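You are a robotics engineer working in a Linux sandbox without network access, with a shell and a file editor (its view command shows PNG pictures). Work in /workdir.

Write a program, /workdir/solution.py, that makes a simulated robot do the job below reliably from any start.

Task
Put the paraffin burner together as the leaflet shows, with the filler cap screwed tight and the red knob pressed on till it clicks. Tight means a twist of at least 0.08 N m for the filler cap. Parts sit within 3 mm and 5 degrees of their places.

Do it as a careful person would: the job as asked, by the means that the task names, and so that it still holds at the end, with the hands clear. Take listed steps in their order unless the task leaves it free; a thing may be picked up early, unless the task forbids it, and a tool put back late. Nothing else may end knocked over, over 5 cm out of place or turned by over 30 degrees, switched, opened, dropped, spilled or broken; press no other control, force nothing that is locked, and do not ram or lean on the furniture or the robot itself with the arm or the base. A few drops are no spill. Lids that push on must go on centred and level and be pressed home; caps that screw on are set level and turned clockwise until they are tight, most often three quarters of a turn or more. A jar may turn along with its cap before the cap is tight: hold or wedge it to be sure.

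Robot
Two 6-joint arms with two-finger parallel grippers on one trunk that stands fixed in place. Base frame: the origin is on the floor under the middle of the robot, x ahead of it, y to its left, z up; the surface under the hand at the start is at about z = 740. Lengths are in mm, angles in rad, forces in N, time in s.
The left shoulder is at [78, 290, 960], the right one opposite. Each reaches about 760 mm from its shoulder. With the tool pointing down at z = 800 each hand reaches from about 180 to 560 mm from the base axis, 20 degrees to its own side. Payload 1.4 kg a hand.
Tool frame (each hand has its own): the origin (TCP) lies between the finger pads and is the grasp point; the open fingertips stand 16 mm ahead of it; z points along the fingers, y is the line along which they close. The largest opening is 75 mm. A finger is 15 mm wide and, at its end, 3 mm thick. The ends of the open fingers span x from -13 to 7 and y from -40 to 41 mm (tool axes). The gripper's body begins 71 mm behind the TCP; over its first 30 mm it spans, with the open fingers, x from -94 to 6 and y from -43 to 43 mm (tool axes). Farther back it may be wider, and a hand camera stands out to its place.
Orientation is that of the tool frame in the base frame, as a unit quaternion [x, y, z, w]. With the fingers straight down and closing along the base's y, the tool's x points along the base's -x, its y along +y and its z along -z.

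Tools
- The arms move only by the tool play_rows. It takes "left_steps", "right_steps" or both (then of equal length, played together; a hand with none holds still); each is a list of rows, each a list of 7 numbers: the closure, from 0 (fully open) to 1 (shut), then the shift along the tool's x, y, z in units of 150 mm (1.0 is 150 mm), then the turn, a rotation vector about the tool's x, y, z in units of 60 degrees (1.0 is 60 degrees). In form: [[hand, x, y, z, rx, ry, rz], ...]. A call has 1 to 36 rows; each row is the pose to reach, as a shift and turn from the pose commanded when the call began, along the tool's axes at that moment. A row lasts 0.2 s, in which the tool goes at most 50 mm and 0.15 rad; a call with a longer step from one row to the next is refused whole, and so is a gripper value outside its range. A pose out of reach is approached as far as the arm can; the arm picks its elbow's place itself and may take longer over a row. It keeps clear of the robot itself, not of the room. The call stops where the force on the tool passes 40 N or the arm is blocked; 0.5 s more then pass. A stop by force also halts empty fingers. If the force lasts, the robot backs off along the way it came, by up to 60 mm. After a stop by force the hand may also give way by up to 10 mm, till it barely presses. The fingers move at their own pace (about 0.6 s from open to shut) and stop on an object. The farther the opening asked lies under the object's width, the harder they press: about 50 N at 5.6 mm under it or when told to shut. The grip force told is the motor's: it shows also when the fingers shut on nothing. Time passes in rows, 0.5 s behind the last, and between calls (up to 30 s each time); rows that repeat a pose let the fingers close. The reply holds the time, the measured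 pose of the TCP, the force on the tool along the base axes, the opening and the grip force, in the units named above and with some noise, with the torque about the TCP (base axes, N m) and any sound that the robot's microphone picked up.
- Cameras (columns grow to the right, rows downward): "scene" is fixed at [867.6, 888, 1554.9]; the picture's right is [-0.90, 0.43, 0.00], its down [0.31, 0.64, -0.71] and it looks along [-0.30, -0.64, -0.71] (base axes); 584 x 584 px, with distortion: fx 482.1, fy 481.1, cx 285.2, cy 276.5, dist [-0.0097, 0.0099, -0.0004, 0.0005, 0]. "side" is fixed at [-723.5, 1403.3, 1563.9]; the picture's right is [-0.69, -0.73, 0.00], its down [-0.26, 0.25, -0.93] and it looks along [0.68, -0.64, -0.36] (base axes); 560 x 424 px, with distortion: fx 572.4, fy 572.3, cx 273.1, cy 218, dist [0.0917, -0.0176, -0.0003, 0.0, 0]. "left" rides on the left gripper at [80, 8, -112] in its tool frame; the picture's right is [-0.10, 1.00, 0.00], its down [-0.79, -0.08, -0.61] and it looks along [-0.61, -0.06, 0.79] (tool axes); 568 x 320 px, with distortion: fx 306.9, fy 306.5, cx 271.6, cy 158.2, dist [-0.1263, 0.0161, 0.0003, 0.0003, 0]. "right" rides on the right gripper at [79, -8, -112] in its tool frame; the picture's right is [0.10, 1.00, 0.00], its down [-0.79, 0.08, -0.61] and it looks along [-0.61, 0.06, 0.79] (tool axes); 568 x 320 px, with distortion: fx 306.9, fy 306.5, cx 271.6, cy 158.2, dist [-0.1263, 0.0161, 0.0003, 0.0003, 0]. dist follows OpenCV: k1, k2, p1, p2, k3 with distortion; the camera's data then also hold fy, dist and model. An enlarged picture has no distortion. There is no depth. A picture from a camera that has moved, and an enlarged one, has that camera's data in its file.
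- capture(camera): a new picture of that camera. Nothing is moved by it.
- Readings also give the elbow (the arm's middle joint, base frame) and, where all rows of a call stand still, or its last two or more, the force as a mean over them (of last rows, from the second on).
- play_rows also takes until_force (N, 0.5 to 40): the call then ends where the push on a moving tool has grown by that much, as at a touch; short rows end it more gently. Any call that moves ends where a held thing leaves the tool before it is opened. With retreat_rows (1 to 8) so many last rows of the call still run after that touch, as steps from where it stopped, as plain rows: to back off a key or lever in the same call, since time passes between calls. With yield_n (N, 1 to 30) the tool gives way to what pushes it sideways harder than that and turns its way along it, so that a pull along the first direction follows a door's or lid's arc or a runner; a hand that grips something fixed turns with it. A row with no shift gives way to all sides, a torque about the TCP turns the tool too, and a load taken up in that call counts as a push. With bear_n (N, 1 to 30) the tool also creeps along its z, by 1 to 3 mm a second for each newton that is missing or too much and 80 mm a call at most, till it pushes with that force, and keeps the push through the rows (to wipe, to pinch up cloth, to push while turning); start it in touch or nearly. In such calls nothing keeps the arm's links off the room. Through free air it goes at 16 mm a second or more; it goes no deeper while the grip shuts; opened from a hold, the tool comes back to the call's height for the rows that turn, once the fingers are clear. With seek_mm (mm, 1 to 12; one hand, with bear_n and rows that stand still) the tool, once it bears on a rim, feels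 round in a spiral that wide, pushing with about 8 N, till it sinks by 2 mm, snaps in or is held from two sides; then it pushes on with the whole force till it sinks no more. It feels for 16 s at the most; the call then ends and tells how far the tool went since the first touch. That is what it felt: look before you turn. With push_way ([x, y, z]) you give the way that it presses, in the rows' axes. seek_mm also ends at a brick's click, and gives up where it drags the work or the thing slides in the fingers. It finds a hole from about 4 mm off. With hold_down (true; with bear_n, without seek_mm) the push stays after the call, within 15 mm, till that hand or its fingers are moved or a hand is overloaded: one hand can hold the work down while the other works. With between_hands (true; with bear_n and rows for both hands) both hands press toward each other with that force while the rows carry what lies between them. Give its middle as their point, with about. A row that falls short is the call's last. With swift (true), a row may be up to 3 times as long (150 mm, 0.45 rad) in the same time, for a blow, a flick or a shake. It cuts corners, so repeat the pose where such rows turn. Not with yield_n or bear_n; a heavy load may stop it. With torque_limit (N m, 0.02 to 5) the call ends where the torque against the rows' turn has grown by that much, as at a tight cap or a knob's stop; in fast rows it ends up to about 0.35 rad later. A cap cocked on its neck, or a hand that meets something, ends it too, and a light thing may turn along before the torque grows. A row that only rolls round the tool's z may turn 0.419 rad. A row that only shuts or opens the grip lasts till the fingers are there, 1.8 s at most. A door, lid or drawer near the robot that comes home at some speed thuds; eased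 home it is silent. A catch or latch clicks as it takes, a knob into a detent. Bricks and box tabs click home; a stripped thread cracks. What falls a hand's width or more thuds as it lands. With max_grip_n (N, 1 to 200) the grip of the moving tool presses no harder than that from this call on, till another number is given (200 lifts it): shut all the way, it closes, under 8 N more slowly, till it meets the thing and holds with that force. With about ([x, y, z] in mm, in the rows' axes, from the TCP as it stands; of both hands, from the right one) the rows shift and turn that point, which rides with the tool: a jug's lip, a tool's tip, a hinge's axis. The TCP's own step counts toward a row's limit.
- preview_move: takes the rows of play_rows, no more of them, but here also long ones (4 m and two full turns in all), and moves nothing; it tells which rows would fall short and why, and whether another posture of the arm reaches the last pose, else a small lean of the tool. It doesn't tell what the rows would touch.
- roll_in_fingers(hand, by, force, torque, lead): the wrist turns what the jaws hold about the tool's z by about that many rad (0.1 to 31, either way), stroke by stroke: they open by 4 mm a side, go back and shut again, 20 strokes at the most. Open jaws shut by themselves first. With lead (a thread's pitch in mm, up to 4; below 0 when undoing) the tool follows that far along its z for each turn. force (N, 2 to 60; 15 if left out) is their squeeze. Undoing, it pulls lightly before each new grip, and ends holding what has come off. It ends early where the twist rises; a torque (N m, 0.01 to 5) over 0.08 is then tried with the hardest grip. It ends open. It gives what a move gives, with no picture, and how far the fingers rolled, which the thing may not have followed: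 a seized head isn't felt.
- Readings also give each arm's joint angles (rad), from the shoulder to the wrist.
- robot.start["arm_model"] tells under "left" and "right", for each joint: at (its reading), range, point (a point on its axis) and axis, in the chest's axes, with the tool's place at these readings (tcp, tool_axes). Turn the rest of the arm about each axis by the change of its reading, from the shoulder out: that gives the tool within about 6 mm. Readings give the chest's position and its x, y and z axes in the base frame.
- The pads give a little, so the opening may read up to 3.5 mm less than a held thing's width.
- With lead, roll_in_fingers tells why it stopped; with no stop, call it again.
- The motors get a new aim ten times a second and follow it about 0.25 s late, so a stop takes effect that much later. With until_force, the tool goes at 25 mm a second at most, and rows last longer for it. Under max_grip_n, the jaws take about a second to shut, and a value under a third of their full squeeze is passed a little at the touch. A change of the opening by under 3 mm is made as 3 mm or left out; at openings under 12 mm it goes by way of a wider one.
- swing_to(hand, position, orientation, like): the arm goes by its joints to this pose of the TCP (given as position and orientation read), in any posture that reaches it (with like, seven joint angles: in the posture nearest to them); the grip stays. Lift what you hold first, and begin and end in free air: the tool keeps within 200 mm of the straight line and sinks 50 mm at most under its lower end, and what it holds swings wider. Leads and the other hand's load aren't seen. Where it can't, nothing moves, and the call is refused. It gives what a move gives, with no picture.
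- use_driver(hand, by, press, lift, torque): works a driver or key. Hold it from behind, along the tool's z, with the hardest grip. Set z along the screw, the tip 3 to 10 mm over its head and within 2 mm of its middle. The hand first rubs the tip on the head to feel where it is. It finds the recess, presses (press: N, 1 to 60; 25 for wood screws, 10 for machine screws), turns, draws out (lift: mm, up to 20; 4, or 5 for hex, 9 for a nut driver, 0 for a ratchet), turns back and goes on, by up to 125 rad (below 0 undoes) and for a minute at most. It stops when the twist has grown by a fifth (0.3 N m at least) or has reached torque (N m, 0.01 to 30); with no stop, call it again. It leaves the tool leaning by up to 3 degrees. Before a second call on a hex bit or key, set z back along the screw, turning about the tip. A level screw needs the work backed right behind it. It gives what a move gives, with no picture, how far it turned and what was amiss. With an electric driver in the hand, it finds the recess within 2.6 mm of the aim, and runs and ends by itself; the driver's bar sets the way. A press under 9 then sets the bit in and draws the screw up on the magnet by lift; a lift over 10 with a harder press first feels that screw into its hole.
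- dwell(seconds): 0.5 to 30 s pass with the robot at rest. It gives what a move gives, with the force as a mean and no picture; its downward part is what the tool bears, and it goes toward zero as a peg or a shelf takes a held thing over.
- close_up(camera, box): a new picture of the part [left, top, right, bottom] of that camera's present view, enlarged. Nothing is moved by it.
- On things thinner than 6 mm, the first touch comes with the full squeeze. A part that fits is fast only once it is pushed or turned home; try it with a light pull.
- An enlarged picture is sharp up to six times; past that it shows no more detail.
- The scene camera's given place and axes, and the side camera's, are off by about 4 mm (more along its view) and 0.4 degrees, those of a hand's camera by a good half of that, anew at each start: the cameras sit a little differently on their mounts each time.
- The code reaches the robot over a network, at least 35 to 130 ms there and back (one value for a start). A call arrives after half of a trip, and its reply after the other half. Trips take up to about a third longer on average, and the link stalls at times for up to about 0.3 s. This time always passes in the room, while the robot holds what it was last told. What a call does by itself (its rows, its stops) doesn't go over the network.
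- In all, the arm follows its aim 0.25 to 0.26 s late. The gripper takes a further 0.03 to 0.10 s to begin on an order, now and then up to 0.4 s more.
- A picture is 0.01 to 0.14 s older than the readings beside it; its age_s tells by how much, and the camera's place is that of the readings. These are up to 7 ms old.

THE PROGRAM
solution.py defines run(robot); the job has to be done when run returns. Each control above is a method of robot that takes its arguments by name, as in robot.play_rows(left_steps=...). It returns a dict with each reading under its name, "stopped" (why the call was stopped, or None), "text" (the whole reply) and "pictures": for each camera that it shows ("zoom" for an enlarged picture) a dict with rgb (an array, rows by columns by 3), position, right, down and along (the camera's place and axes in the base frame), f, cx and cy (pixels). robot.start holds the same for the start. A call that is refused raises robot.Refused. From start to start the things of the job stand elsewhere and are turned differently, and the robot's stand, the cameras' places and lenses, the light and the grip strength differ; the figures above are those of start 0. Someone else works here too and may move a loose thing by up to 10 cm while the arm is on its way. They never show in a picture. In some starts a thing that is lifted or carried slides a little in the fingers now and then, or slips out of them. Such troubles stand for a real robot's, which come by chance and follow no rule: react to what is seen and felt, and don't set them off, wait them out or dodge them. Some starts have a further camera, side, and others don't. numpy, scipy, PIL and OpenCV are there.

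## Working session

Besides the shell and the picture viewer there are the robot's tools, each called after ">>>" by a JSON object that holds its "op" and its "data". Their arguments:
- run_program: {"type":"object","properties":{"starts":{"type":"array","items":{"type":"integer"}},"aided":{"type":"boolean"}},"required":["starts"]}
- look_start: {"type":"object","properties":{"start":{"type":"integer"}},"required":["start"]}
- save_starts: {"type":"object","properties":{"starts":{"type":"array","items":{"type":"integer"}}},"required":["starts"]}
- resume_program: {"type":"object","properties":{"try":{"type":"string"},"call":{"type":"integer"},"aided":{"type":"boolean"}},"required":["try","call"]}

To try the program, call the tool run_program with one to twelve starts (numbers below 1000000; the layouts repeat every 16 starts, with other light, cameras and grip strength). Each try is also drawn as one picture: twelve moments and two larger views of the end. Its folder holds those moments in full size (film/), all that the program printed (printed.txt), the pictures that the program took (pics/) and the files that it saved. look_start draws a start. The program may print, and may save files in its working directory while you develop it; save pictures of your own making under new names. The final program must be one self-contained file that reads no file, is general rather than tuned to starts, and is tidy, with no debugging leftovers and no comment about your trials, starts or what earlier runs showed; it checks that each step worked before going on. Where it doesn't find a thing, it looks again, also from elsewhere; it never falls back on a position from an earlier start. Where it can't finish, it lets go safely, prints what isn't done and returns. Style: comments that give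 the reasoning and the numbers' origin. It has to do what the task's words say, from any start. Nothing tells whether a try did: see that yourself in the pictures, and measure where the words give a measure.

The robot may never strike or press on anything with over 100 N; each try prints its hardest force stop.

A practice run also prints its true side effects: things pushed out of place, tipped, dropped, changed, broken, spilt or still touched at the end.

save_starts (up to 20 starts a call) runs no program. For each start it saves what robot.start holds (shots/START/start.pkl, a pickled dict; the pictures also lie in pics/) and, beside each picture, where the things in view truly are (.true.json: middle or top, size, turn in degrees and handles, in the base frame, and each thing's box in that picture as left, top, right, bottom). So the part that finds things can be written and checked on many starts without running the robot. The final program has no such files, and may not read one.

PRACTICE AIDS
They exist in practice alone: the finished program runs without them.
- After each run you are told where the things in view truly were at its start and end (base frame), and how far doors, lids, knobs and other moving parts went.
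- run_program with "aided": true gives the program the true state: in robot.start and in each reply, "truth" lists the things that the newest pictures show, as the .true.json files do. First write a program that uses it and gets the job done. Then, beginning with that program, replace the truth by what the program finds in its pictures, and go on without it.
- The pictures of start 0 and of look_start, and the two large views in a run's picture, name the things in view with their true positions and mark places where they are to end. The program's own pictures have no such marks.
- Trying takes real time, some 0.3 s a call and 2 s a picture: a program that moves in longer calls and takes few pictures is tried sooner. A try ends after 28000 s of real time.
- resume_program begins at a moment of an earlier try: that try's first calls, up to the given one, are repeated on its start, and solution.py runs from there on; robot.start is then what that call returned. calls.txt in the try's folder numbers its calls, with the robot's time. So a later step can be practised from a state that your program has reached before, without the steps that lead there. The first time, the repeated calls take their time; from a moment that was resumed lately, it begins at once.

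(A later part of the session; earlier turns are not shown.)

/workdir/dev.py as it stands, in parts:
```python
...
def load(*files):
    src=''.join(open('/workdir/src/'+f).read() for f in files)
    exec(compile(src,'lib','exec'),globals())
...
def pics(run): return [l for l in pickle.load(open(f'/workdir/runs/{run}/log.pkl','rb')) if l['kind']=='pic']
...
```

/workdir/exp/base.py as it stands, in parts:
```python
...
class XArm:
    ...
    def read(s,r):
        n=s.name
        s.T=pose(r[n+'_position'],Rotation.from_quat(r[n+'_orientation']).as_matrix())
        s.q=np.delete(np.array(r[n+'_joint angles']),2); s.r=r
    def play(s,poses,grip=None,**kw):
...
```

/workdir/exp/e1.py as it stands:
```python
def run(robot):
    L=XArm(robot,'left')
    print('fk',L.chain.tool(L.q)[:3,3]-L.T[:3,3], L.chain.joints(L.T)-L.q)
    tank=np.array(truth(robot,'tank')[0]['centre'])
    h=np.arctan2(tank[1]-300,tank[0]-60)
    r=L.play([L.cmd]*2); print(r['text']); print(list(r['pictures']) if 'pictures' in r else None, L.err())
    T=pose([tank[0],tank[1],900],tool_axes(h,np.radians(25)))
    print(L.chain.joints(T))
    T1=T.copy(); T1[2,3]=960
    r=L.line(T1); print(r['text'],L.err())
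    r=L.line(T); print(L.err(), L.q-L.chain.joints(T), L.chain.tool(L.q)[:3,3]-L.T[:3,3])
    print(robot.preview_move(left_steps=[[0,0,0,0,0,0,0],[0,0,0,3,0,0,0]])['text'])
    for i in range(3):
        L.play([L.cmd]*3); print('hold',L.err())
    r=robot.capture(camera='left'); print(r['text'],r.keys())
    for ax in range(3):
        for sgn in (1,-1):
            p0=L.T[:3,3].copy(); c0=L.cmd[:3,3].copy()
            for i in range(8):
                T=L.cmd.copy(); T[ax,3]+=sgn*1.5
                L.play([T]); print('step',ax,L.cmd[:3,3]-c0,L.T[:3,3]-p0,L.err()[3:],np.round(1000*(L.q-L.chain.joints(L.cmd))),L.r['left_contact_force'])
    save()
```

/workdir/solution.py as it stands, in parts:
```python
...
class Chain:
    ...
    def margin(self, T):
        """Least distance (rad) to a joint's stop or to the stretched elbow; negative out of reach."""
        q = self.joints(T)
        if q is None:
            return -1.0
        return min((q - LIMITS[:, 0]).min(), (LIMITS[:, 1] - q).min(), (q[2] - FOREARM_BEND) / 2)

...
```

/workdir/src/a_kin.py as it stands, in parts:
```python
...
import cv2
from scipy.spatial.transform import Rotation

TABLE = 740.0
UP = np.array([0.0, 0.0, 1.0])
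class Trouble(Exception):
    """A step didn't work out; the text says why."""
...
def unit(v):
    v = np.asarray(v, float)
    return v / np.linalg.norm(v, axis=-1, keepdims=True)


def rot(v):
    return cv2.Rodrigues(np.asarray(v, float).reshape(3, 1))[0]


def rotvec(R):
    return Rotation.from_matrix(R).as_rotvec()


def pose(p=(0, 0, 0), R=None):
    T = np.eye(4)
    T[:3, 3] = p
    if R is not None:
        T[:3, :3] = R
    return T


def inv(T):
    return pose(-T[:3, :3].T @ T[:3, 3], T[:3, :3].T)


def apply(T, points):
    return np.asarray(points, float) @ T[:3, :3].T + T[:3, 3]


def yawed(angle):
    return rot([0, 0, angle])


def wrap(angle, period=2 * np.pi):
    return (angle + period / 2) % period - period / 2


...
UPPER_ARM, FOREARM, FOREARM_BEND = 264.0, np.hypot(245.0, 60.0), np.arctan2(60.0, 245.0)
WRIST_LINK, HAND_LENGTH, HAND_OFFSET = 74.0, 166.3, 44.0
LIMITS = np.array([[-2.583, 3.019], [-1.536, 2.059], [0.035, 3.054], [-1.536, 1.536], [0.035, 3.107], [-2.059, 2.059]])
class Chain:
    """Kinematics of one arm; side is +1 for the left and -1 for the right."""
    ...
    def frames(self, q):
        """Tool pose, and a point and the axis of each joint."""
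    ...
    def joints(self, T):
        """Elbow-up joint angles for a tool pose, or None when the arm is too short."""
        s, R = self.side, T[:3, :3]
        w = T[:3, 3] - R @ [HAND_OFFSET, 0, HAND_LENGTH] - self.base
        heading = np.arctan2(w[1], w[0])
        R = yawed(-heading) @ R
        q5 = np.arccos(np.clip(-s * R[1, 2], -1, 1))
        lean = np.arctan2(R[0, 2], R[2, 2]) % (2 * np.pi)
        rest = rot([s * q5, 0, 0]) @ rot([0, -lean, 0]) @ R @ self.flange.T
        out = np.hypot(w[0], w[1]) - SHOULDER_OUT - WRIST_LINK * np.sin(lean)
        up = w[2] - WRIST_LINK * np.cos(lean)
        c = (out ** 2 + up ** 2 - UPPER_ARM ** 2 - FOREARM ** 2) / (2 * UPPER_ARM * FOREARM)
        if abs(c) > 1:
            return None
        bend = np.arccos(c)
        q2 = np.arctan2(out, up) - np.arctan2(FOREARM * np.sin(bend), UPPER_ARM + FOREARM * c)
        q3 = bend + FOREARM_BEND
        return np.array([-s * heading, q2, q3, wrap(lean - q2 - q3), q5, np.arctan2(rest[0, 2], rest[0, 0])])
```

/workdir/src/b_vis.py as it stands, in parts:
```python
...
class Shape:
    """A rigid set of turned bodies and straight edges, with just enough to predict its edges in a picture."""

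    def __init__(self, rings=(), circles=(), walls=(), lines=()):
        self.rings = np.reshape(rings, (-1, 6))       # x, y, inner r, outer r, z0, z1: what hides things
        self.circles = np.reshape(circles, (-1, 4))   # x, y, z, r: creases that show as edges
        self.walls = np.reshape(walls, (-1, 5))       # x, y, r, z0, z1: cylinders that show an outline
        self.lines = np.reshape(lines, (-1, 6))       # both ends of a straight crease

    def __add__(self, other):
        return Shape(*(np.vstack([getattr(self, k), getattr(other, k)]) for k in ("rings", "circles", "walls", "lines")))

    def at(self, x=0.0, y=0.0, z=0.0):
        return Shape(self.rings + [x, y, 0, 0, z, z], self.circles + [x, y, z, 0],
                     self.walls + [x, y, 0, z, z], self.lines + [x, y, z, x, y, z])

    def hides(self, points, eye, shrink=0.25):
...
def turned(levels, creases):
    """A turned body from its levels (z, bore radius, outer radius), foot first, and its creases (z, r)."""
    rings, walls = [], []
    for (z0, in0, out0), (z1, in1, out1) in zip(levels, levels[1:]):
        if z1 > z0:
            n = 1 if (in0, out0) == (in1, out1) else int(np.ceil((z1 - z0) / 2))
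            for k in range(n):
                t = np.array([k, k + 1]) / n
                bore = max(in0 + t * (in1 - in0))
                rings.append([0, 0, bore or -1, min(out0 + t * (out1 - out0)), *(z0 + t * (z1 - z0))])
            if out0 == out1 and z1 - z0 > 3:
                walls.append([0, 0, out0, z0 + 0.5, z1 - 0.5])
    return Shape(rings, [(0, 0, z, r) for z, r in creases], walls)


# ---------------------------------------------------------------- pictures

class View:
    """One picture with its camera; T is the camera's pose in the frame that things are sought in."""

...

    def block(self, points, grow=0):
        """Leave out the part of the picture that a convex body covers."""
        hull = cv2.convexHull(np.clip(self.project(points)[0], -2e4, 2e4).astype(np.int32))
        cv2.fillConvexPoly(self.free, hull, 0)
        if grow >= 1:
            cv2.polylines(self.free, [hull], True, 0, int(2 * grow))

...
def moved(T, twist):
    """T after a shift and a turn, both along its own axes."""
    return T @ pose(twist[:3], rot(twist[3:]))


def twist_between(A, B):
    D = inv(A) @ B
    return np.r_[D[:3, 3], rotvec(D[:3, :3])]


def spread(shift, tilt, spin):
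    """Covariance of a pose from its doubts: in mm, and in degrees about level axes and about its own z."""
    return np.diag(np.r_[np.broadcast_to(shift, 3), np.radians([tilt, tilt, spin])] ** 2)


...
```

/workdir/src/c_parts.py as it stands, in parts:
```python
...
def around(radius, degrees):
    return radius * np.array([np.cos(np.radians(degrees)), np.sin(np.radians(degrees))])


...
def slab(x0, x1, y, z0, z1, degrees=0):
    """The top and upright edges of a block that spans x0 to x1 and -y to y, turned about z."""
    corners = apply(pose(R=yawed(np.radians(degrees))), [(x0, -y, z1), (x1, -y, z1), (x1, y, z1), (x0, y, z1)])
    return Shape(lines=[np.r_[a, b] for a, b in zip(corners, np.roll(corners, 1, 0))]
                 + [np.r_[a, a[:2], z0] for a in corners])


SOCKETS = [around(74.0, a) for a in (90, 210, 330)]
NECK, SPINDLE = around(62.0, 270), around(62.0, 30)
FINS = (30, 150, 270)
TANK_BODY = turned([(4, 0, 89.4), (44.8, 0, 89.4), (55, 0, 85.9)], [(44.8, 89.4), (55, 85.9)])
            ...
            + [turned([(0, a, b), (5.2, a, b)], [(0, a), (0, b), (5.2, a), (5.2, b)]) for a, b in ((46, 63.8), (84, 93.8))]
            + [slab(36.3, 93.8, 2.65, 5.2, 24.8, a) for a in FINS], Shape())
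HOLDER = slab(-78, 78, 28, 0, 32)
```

View /workdir/v/a.png

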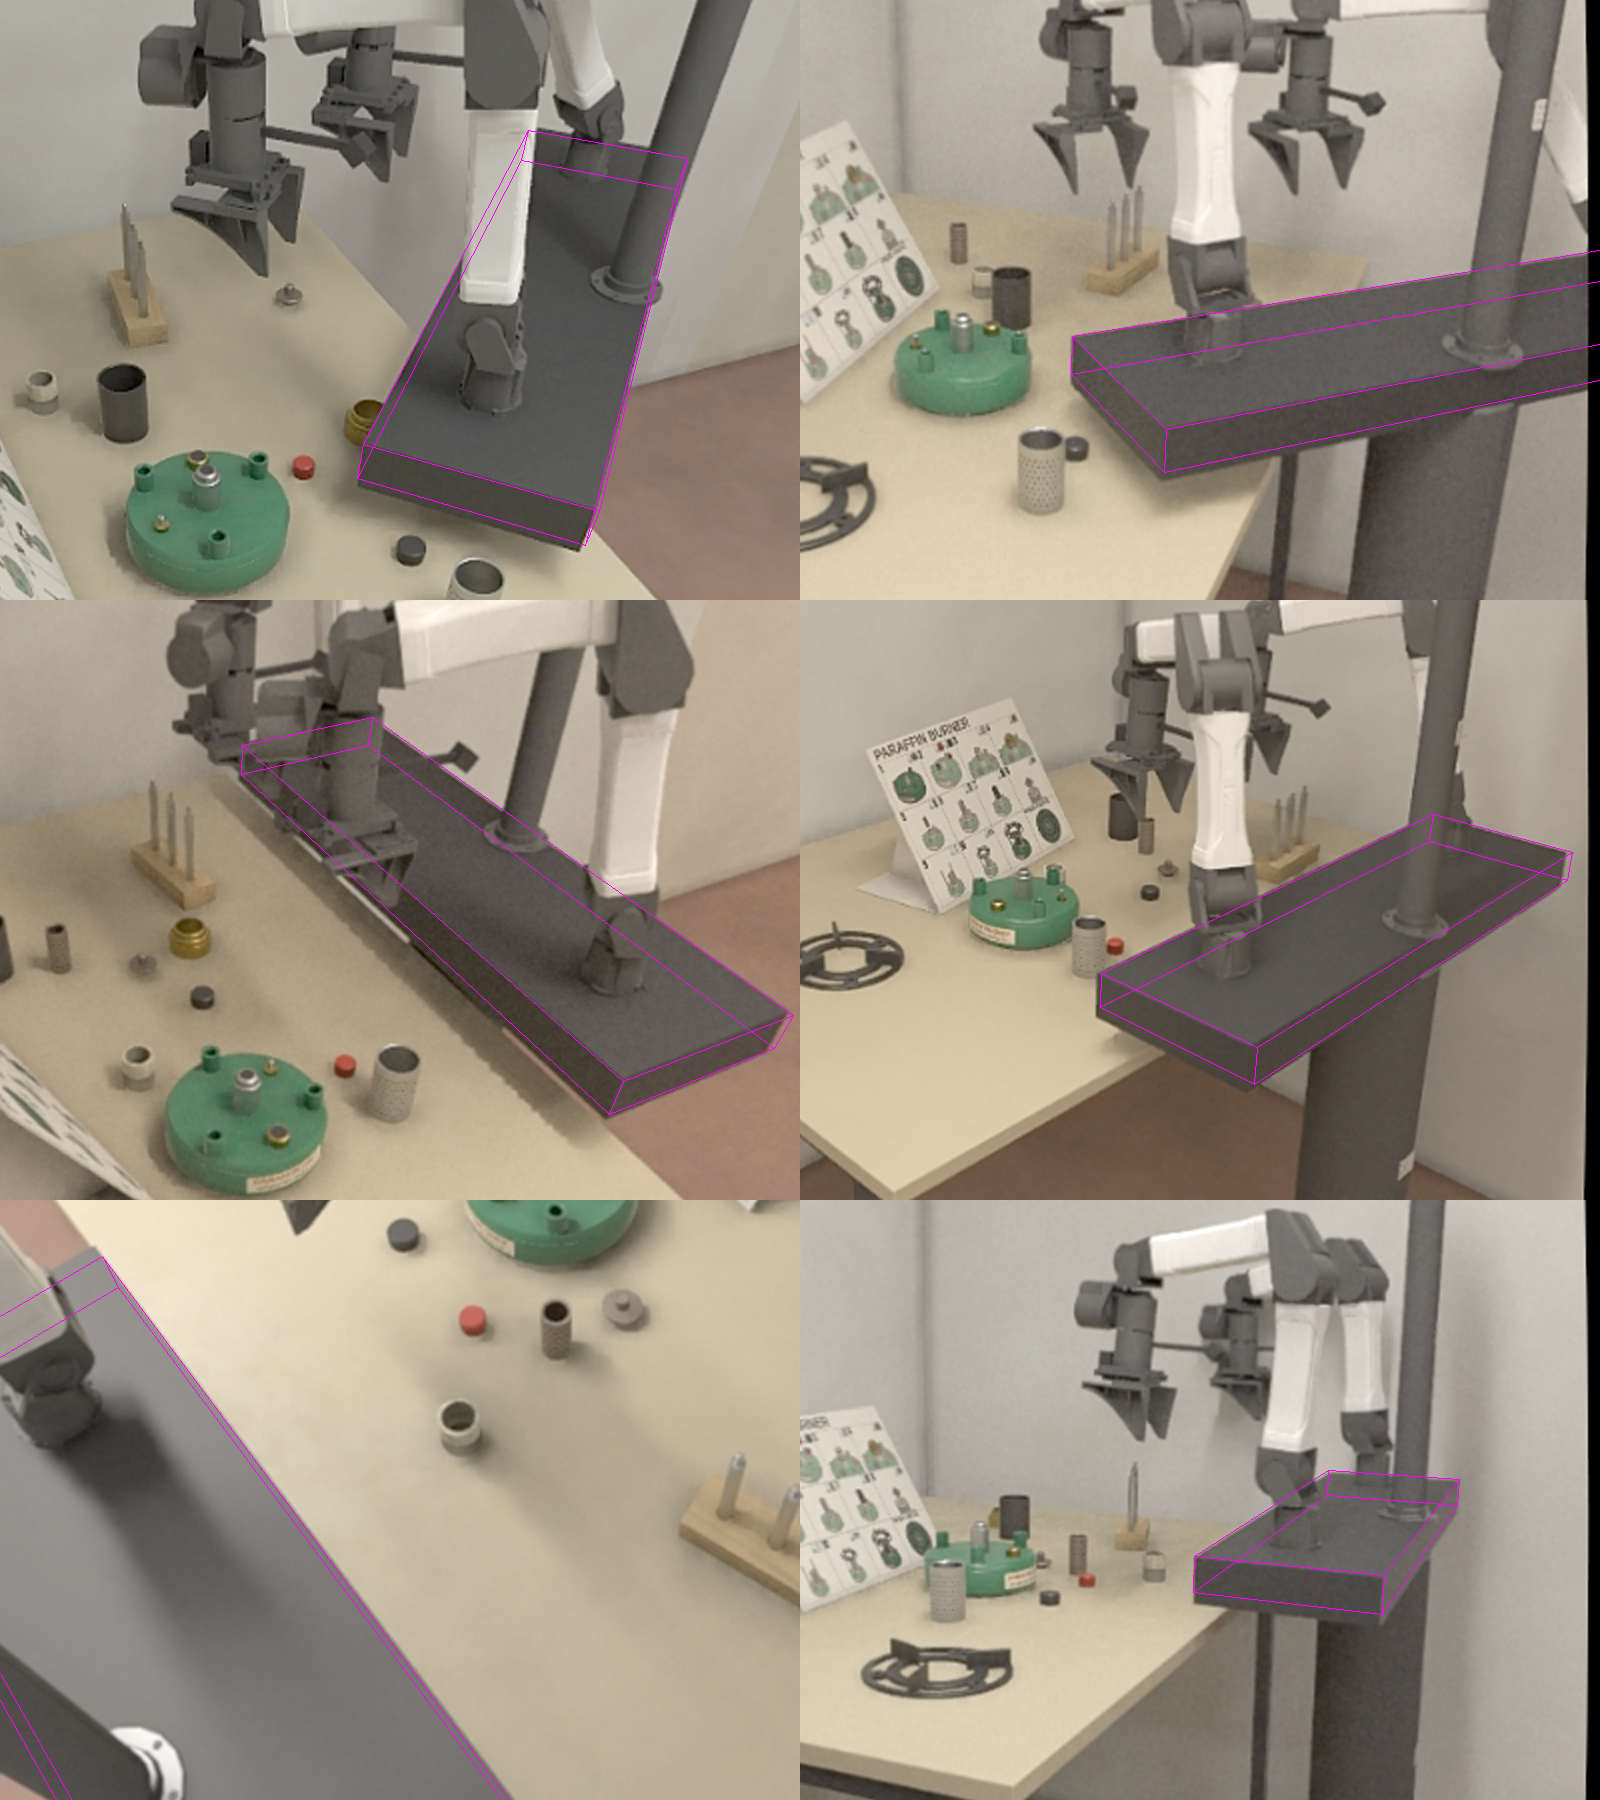

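```bash
cd /workdir && python3 - <<'E'
import re
p='src/b_vis.py'; s=open(p).read()
s=s.replace('''    """A rigid set of turned bodies and straight edges, with just enough to predict its edges in a picture."""

    def __init__(self, rings=(), circles=(), walls=(), lines=()):
''','''    """A rigid set of turned bodies and blocks, with just enough to predict its edges and to keep clear of it."""

    def __init__(self, rings=(), circles=(), walls=(), lines=(), solids=()):
''')
s=s.replace('''# both ends of a straight crease
''','''# both ends of a straight crease
        self.solids = np.reshape(solids, (-1, 7))     # middle, half sides and rounding of upright boxes
''')
s=s.replace('''        return Shape(*(np.vstack([getattr(self, k), getattr(other, k)]) for k in ("rings", "circles", "walls", "lines")))
''','''        return Shape(*(np.vstack(pair) for pair in zip(vars(self).values(), vars(other).values())))
''')
s=s.replace('''self.lines + [x, y, z, x, y, z])
''','''self.lines + [x, y, z, x, y, z], self.solids + [x, y, z, 0, 0, 0, 0])

    def distance(self, points):
        """From each point to the nearest solid; negative inside."""
        d = np.abs(points[:, None] - self.solids[:, :3]) - self.solids[:, 3:6]
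        out = np.hypot(np.maximum(d[..., 0], 0), np.maximum(d[..., 1], 0)) - self.solids[:, 6]
        inside = np.minimum(np.maximum(out, d[..., 2]), 0)
        return (np.hypot(np.maximum(out, 0), np.maximum(d[..., 2], 0)) + inside).min(1)
''')
s=s.replace('''    rings, walls = [], []
''','''    rings, walls, solids = [], [], []
''')
s=s.replace('''                walls.append([0, 0, out0, z0 + 0.5, z1 - 0.5])
    return Shape(rings, [(0, 0, z, r) for z, r in creases], walls)
''','''                walls.append([0, 0, out0, z0 + 0.5, z1 - 0.5])
            solids.append([0, 0, (z0 + z1) / 2, 0, 0, (z1 - z0) / 2, max(out0, out1)])
    return Shape(rings, [(0, 0, z, r) for z, r in creases], walls, solids=solids)


def block(low, high):
    return Shape(solids=np.r_[np.add(low, high) / 2, np.subtract(high, low) / 2, 0])
''')
s=s.replace("def block(self, points, grow=0):","def mask(self, points, grow=0):")
open(p,'w').write(s)

p='src/c_parts.py'; s=open(p).read()
s=s.replace("(90, 210, 330)","(60, 180, 300)").replace("around(62.0, 270), around(62.0, 30)","around(62.0, 240), around(62.0, 0)").replace("FINS = (30, 150, 270)","FINS = (0, 120, 240)")
s=s.replace('''            + [slab(36.3, 93.8, 2.65, 5.2, 24.8, a) for a in FINS], Shape())
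HOLDER = slab(-78, 78, 28, 0, 32)
''','''            + [slab(36.3, 93.8, 2.65, 5.2, 24.8, a) for a in FINS],
            Shape(solids=[(*around(r, a), 15, 0, 0, 10, 2.65) for a in FINS for r in (39, 52, 65, 78, 91)]))
HOLDER = slab(-78, 78, 28, 0, 32) + block((-78, -28, 0), (78, 28, 32))
PLATE = block((-85, -432, 805), (165, 432, 860))      # what the arms stand on, in the base frame
''')
open(p,'w').write(s)

p='src/a_kin.py'; s=open(p).read()
s=s.replace('''from scipy.spatial.transform import Rotation
''','''from scipy.sparse.csgraph import dijkstra
from scipy.spatial.distance import cdist
from scipy.spatial.transform import Rotation
''')
s=s.replace('''def wrap(''','''def heading_of(v):
    return np.arctan2(v[1], v[0])


def wrap(''')
s=s.replace("heading = np.arctan2(w[1], w[0])","heading = heading_of(w)")
open(p,'w').write(s)
E
cat > src/d_cal.py <<'E'


# ---------------------------------------------------------------- calibration

class Calibration:
    """Kalman filter on what the readings don't know, fed with sightings of the tank from the hands.

    State: for each arm six joint offsets and the camera's seat (six), then the tank's x, y and turn, the table's z.
    """
    PLAY = np.radians([0.15, 0.1, 0.1, 0.1, 0.12, 0.12])   # the gears' play, new at every pose
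    TANK_DOUBT = np.array([60.0, 60.0, 0.3]) ** 2

    def __init__(self):
        self.x = np.r_[np.zeros(27), TABLE]
        # The task's figures: 2 to 6 degrees at the hand (mostly the wrist's), 2 mm and 0.25 degrees at the camera.
        arm = np.r_[np.radians([1, 1, 1, 2.5, 2.5, 2.5]), [2.0] * 3, np.radians([0.25] * 3)] ** 2
        self.P = np.diag(np.r_[arm, arm, self.TANK_DOUBT, 3.0 ** 2])
        self.sightings = 0

    @property
    def table(self):
        return self.x[27]

    def tank(self, x=None):
        x = self.x if x is None else x
        return pose(x[[24, 25, 27]], yawed(x[26]))

    def forget_tank(self, T):
        self.x[24:27] = T[0, 3], T[1, 3], heading_of(T[:, 0])
        self.P[24:27], self.P[:, 24:27] = 0, 0
        self.P[24:27, 24:27] = np.diag(self.TANK_DOUBT)

    def update(self, arm, seen, cov):
        """Take in the tank's pose in the frame of an arm's camera."""
        def camera(x):
            return arm.chain.tool(arm.q + x[arm.slots][:6]) @ moved(arm.given_mount, x[arm.slots][6:])

        def miss(x):
            return twist_between(seen, inv(camera(x)) @ self.tank(x))
        for fresh in (self.sightings == 0, True):
            if fresh:
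                self.forget_tank(camera(self.x) @ seen)
            x = self.x
            for _ in range(3):
                r = miss(x)
                H = np.array([(miss(x + d) - r) / 1e-5 for d in np.eye(len(x)) * 1e-5]).T
                play = H[:, arm.slots][:, :6] * self.PLAY
                S = H @ self.P @ H.T + play @ play.T + cov + spread(0.4, 0.05, 0.05)
                gain, surprise = self.P @ H.T @ np.linalg.inv(S), H @ (x - self.x) - r
                x = self.x + gain @ surprise
            # Six degrees of freedom: over 25 means that the tank was moved, or else that the sighting is wrong.
            if surprise @ np.linalg.solve(S, surprise) < 25:
                self.x, self.P = x, self.P - gain @ S @ gain.T
                self.sightings += 1
                return True
        return False
E
cat > src/e_arm.py <<'E'


# ---------------------------------------------------------------- the arms

# A finger's cross sections (z, far x, near x, thickness) in the tool's frame, as pictures of it show them.
FINGER = np.array([(16, -3, 5, 3), (0, -13, 6, 5), (-20, -27, 6, 13), (-45, -55, 6, 25), (-57, -70, 6, 27)])
OPEN = 75.0


def hand_hulls(width):
    """Corners of the convex pieces of fingers and body, in the tool's frame."""
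    hulls = [[(x, side * (width / 2 + y), z) for z, x0, x1, t in FINGER[k:k + 2] for x in (x0, x1) for y in (0, t)]
             for side in (1, -1) for k in range(len(FINGER) - 1)]
    return np.array(hulls + [[(x, y, z) for x in (-94, 6) for y in (-66, 66) for z in (-56, -72)]], float)


def hand_balls(width):
    """Balls (x, y, z, radius) in the tool's frame that cover fingers, body, wrist and camera."""
    balls = []
    for z in (15, 8, 0, -9, -18, -27, -36, -45, -57):
        x0, x1, t = (np.interp(-z, -FINGER[:, 0], FINGER[:, k]) for k in (1, 2, 3))
        for side in (1, -1):
            balls += [(x, side * (width / 2 + 1), z, 1) for x in np.linspace(x0 + 1, x1 - 1, int((x1 - x0) / 12) + 2)]
            balls += [(x, side * (width / 2 + y * t - 1), z, 1) for x, y in ((x1 - 1, 1), ((x0 + x1) / 2, 0.7))]
    span = max(43, width / 2 + 27) - 8
    balls += [(x, y, -65, 8) for x in np.linspace(-86, -2, 7) for y in np.linspace(-span, span, 7)]
    balls += [(x, y, -88, 14) for x in (-80, -44, -8) for y in (-29, 0, 29)]
    balls += [(-HAND_OFFSET, 0, z, 36) for z in (-110, -140, -170)]
    balls += [(x, 0, -124, 14) for x in (0, 22, 44, 66)] + [(88, y, -121, 19) for y in (-8, 8)]
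    return np.array(balls, float)


def zoom_box(lens, camera, points, border):
    """The box, in a camera's own pixels, that holds the points; six times is the most that shows more detail."""
    p = apply(inv(camera), points)
    depth = np.maximum(p[:, 2:], 30)
    xy = np.clip(p[:, :2] / depth, -1.3, 1.3)
    r2 = (xy ** 2).sum(1, keepdims=True)
    uv = xy * (1 + lens["dist"][0] * r2 + lens["dist"][1] * r2 ** 2) * lens["f"] + [lens["cx"], lens["cy"]]
    size = np.array(lens["rgb"].shape[1::-1], float)
    low = np.clip((uv - border * lens["f"] / depth).min(0), 0, size)
    high = np.clip((uv + border * lens["f"] / depth).max(0), 0, size)
    half = size / 2 * np.clip(((high - low) / size).max(), 1 / 6, 1)
    centre = np.clip((low + high) / 2, half, size - half)
    return np.r_[centre - half, centre + half].tolist()


class Arm:
    """One arm, addressed in calibrated poses of the TCP."""

    def __init__(self, robot, name, calibration):
        self.robot, self.name, self.calibration = robot, name, calibration
        self.chain = Chain(1 if name == "left" else -1)
        self.slots = slice(0, 12) if name == "left" else slice(12, 24)
        self.read(robot.start)
        self.lens = robot.start["pictures"][name]
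        self.given_mount = inv(self.chain.tool(self.q)) @ View(self.lens).T
        self.command = self.chain.tool(self.q)    # rows count from the commanded pose, so it is kept track of
        self.in_step = False
        self.opening = OPEN
        self.load, self.hold = None, np.eye(4)    # the thing in the fingers and its pose in the tool's frame

    def read(self, reply):
        # The position is given more finely than the joint angles are.
        q = np.delete(reply[self.name + "_joint angles"], 2)
        finer = self.chain.joints(pose(reply[self.name + "_position"], self.chain.tool(q)[:3, :3]))
        self.q = q if finer is None or np.abs(finer - q).max() > 0.005 else finer
        self.width = reply[self.name + "_width"]
        self.force = np.array(reply[self.name + "_contact_force"])
        self.reply = reply

    @property
    def offsets(self):
        return self.calibration.x[self.slots][:6]

    @property
    def mount(self):
        return moved(self.given_mount, self.calibration.x[self.slots][6:])

    @property
    def T(self):
        return self.tool(self.q)

    @property
    def lag(self):
        return self.chain.joints(self.command) - self.q

    def tool(self, q):
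        return self.chain.tool(q + self.offsets)

    def joints(self, T):
        """Joint readings at which the tool truly has the pose T."""
        q = self.chain.joints(T)
        if q is None:
            raise Trouble("the %s hand can't reach %s" % (self.name, T[:3, 3].round()))
        return q - self.offsets

    def margin(self, T):
        """Least distance (rad) to a joint's stop or to the stretched elbow; negative out of reach."""
        q = self.chain.joints(T)
        if q is None:
            return -1.0
        q = q - self.offsets
        return min((q - LIMITS[:, 0]).min(), (LIMITS[:, 1] - q).min(), (min(q[2], q[2] + self.offsets[2]) - FOREARM_BEND) / 2)

    def bearing(self, point):
        return heading_of(point[:2] - self.chain.base[:2])

    def balls(self, qs, local):
        """For each posture, the balls that ride with the tool and those of forearm and wrist, in the base frame."""
        out = []
        for q in qs:
            T, (_, _, elbow, wrist, hand, _), _ = self.chain.frames(q + self.offsets)
            links = [elbow, (elbow + wrist) / 2, (elbow + 3 * wrist) / 4, wrist, hand]
            out.append(np.c_[np.vstack([apply(T, local[:, :3]), links]), np.r_[local[:, 3], 60, 60, 55, 50, 45]])
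        return np.array(out)

    def body(self, width=None):
        """Balls round the hand and what it carries, in the tool's frame."""
        balls = hand_balls(self.width if width is None else width)
        return np.vstack([balls, self.load.balls(self.hold)]) if self.load else balls

    def bulk(self):
        """A few large balls round this arm, for the other one to keep clear of."""
        local = [(0, 0, 0, 45), (-15, 30, -45, 45), (-15, -30, -45, 45), (-60, 25, -70, 50), (-60, -25, -70, 50),
                 (-44, 0, -140, 45), (25, 0, -122, 30), (85, 0, -121, 30)]
        if self.load:
            local.append((*apply(self.hold, self.load.middle), self.load.size))
        return self.balls([self.q], np.array(local, float))[0]

    def play(self, commands, **options):
        """Run through commanded poses; tells whether the last one was got to."""
        closure = float(np.clip(1 - self.opening / OPEN, 0, 1))
        for first in range(0, len(commands), 36):
            batch = commands[first:first + 36]
            rows = [[closure] + (twist_between(self.command, T) / np.repeat([150, np.pi / 3], 3)).tolist() for T in batch]
            self.read(self.robot.play_rows(**{self.name + "_steps": rows}, **options))
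            self.command = batch[-1]
            if self.reply["stopped"]:
                self.command, self.in_step = self.chain.tool(self.q), False
                return False
        return True

    def steps(self, qs, stride, turn=0.12):
        """Straight lines through commanded postures, cut into rows of at most stride mm and turn rad."""
        rows, A = [], self.command
        for B in map(self.chain.tool, qs):
            d, w = B[:3, 3] - A[:3, 3], rotvec(A[:3, :3].T @ B[:3, :3])
            n = int(max(np.linalg.norm(d) / stride, np.linalg.norm(w) / turn)) + 1
            rows += [pose(A[:3, 3] + d * k / n, A[:3, :3] @ rot(w * k / n)) for k in range(1, n + 1)]
            A = B
        return rows

    def go(self, *poses, stride=12.0, lag=0.0, **options):
        """Go through poses in straight lines; friction leaves the joints behind, which lag can make up for."""
        return self.play(self.steps([self.joints(T) + lag for T in poses], stride), **options)

    def shift(self, *moves, stride=6.0, **options):
        """Shift the command by each of these vectors in turn, so that the lag stays as it is."""
        T = self.tool(self.chain.joints(self.command))
        return self.go(*(pose(move) @ T for move in np.cumsum(moves, 0)), stride=stride, **options)

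    def glide(self, T, last=12.0):
        """Go straight to T; the lag that shows on the way is made up for over the last mm."""
        way = self.T[:3, 3] - T[:3, 3]
        if np.linalg.norm(way) > last + 10:
            self.go(pose(unit(way) * last) @ T)
        return self.go(T, stride=6.0, lag=self.lag)

    def settle(self, T, rise=12.0):
        """Bring the tool to T from above, making up for the lag that it has after such an approach.

        Each joint sticks within about 0.008 rad of its command, on the side that it came from. So every joint backs
        off by more than twice that and comes in the same way each time; the lag then repeats and can be cancelled.
        """
        goal = self.joints(T)
        aim = goal + self.lag
        down = goal - self.joints(pose(UP * rise) @ T)
        back = np.where(np.abs(down) > 0.003, np.sign(down), 1.0) * np.array([0.012, 0, 0, 0.012, 0.022, 0.022])
        return self.play(self.steps([aim - down * a - back * b for a, b in ((1, 0), (1.2, 1), (0.8, 0), (0, 0))], 6.0))

    def sync(self):
        """Name the present pose outright, in free air: after a stop the robot's command isn't known."""
        if not self.in_step:
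            T = self.chain.tool(self.q)
            self.read(self.robot.swing_to(hand=self.name, position=T[:3, 3].tolist(), like=np.insert(self.q, 2, 0).tolist(),
                                          orientation=Rotation.from_matrix(T[:3, :3]).as_quat().tolist()))
            self.command, self.in_step = T, True

    def fingers(self, opening, **options):
        self.opening = opening
        self.play([self.command] * 3, **options)

    def picture(self, points=None, border=8.0):
        """A view in the calibrated frame, enlarged to these points and border mm around them."""
        if points is None:
            view = View(self.robot.capture(camera=self.name)["pictures"][self.name])
        else:
            box = zoom_box(self.lens, self.T @ self.mount, points, border)
            view = View(self.robot.close_up(camera=self.name, box=box)["pictures"]["zoom"])
        q = self.chain.joints(view.T @ inv(self.given_mount))
        self.q = self.q if q is None else q
        view.T = self.T @ self.mount
        return view
E
sed -i 's/def tpose(t): .*/def tpose(t): return pose([t["centre"][0],t["centre"][1],t["foot_top_z"][0]],yawed(np.radians(t["yaw"]+(30 if "tank" in t["name"] or "stand" in t["name"] else 0))))/' dev.py
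python3 - <<'E'
exec(open('/workdir/dev.py').read())
# check stand frame
for l in pics('006_start2'):
    t=l['tag']
    if isinstance(t,dict) and 'stand' in t['name']: print(t)
E
```

```text
{'name': 'pot stand', 'centre': [405.0, 540.0, 753.0], 'size': [188.0, 186.0, 26.0], 'yaw': 174.0, 'tilt': 0, 'foot_top_z': [740.0, 766.0]}
{'name': 'pot stand', 'centre': [405.0, 540.0, 753.0], 'size': [188.0, 186.0, 26.0], 'yaw': 174.0, 'tilt': 0, 'foot_top_z': [740.0, 766.0]}
{'name': 'pot stand', 'centre': [405.0, 540.0, 753.0], 'size': [188.0, 186.0, 26.0], 'yaw': 174.0, 'tilt': 0, 'foot_top_z': [740.0, 766.0]}
{'name': 'pot stand', 'centre': [405.0, 540.0, 753.0], 'size': [188.0, 186.0, 26.0], 'yaw': 174.0, 'tilt': 0, 'foot_top_z': [740.0, 766.0]}
```

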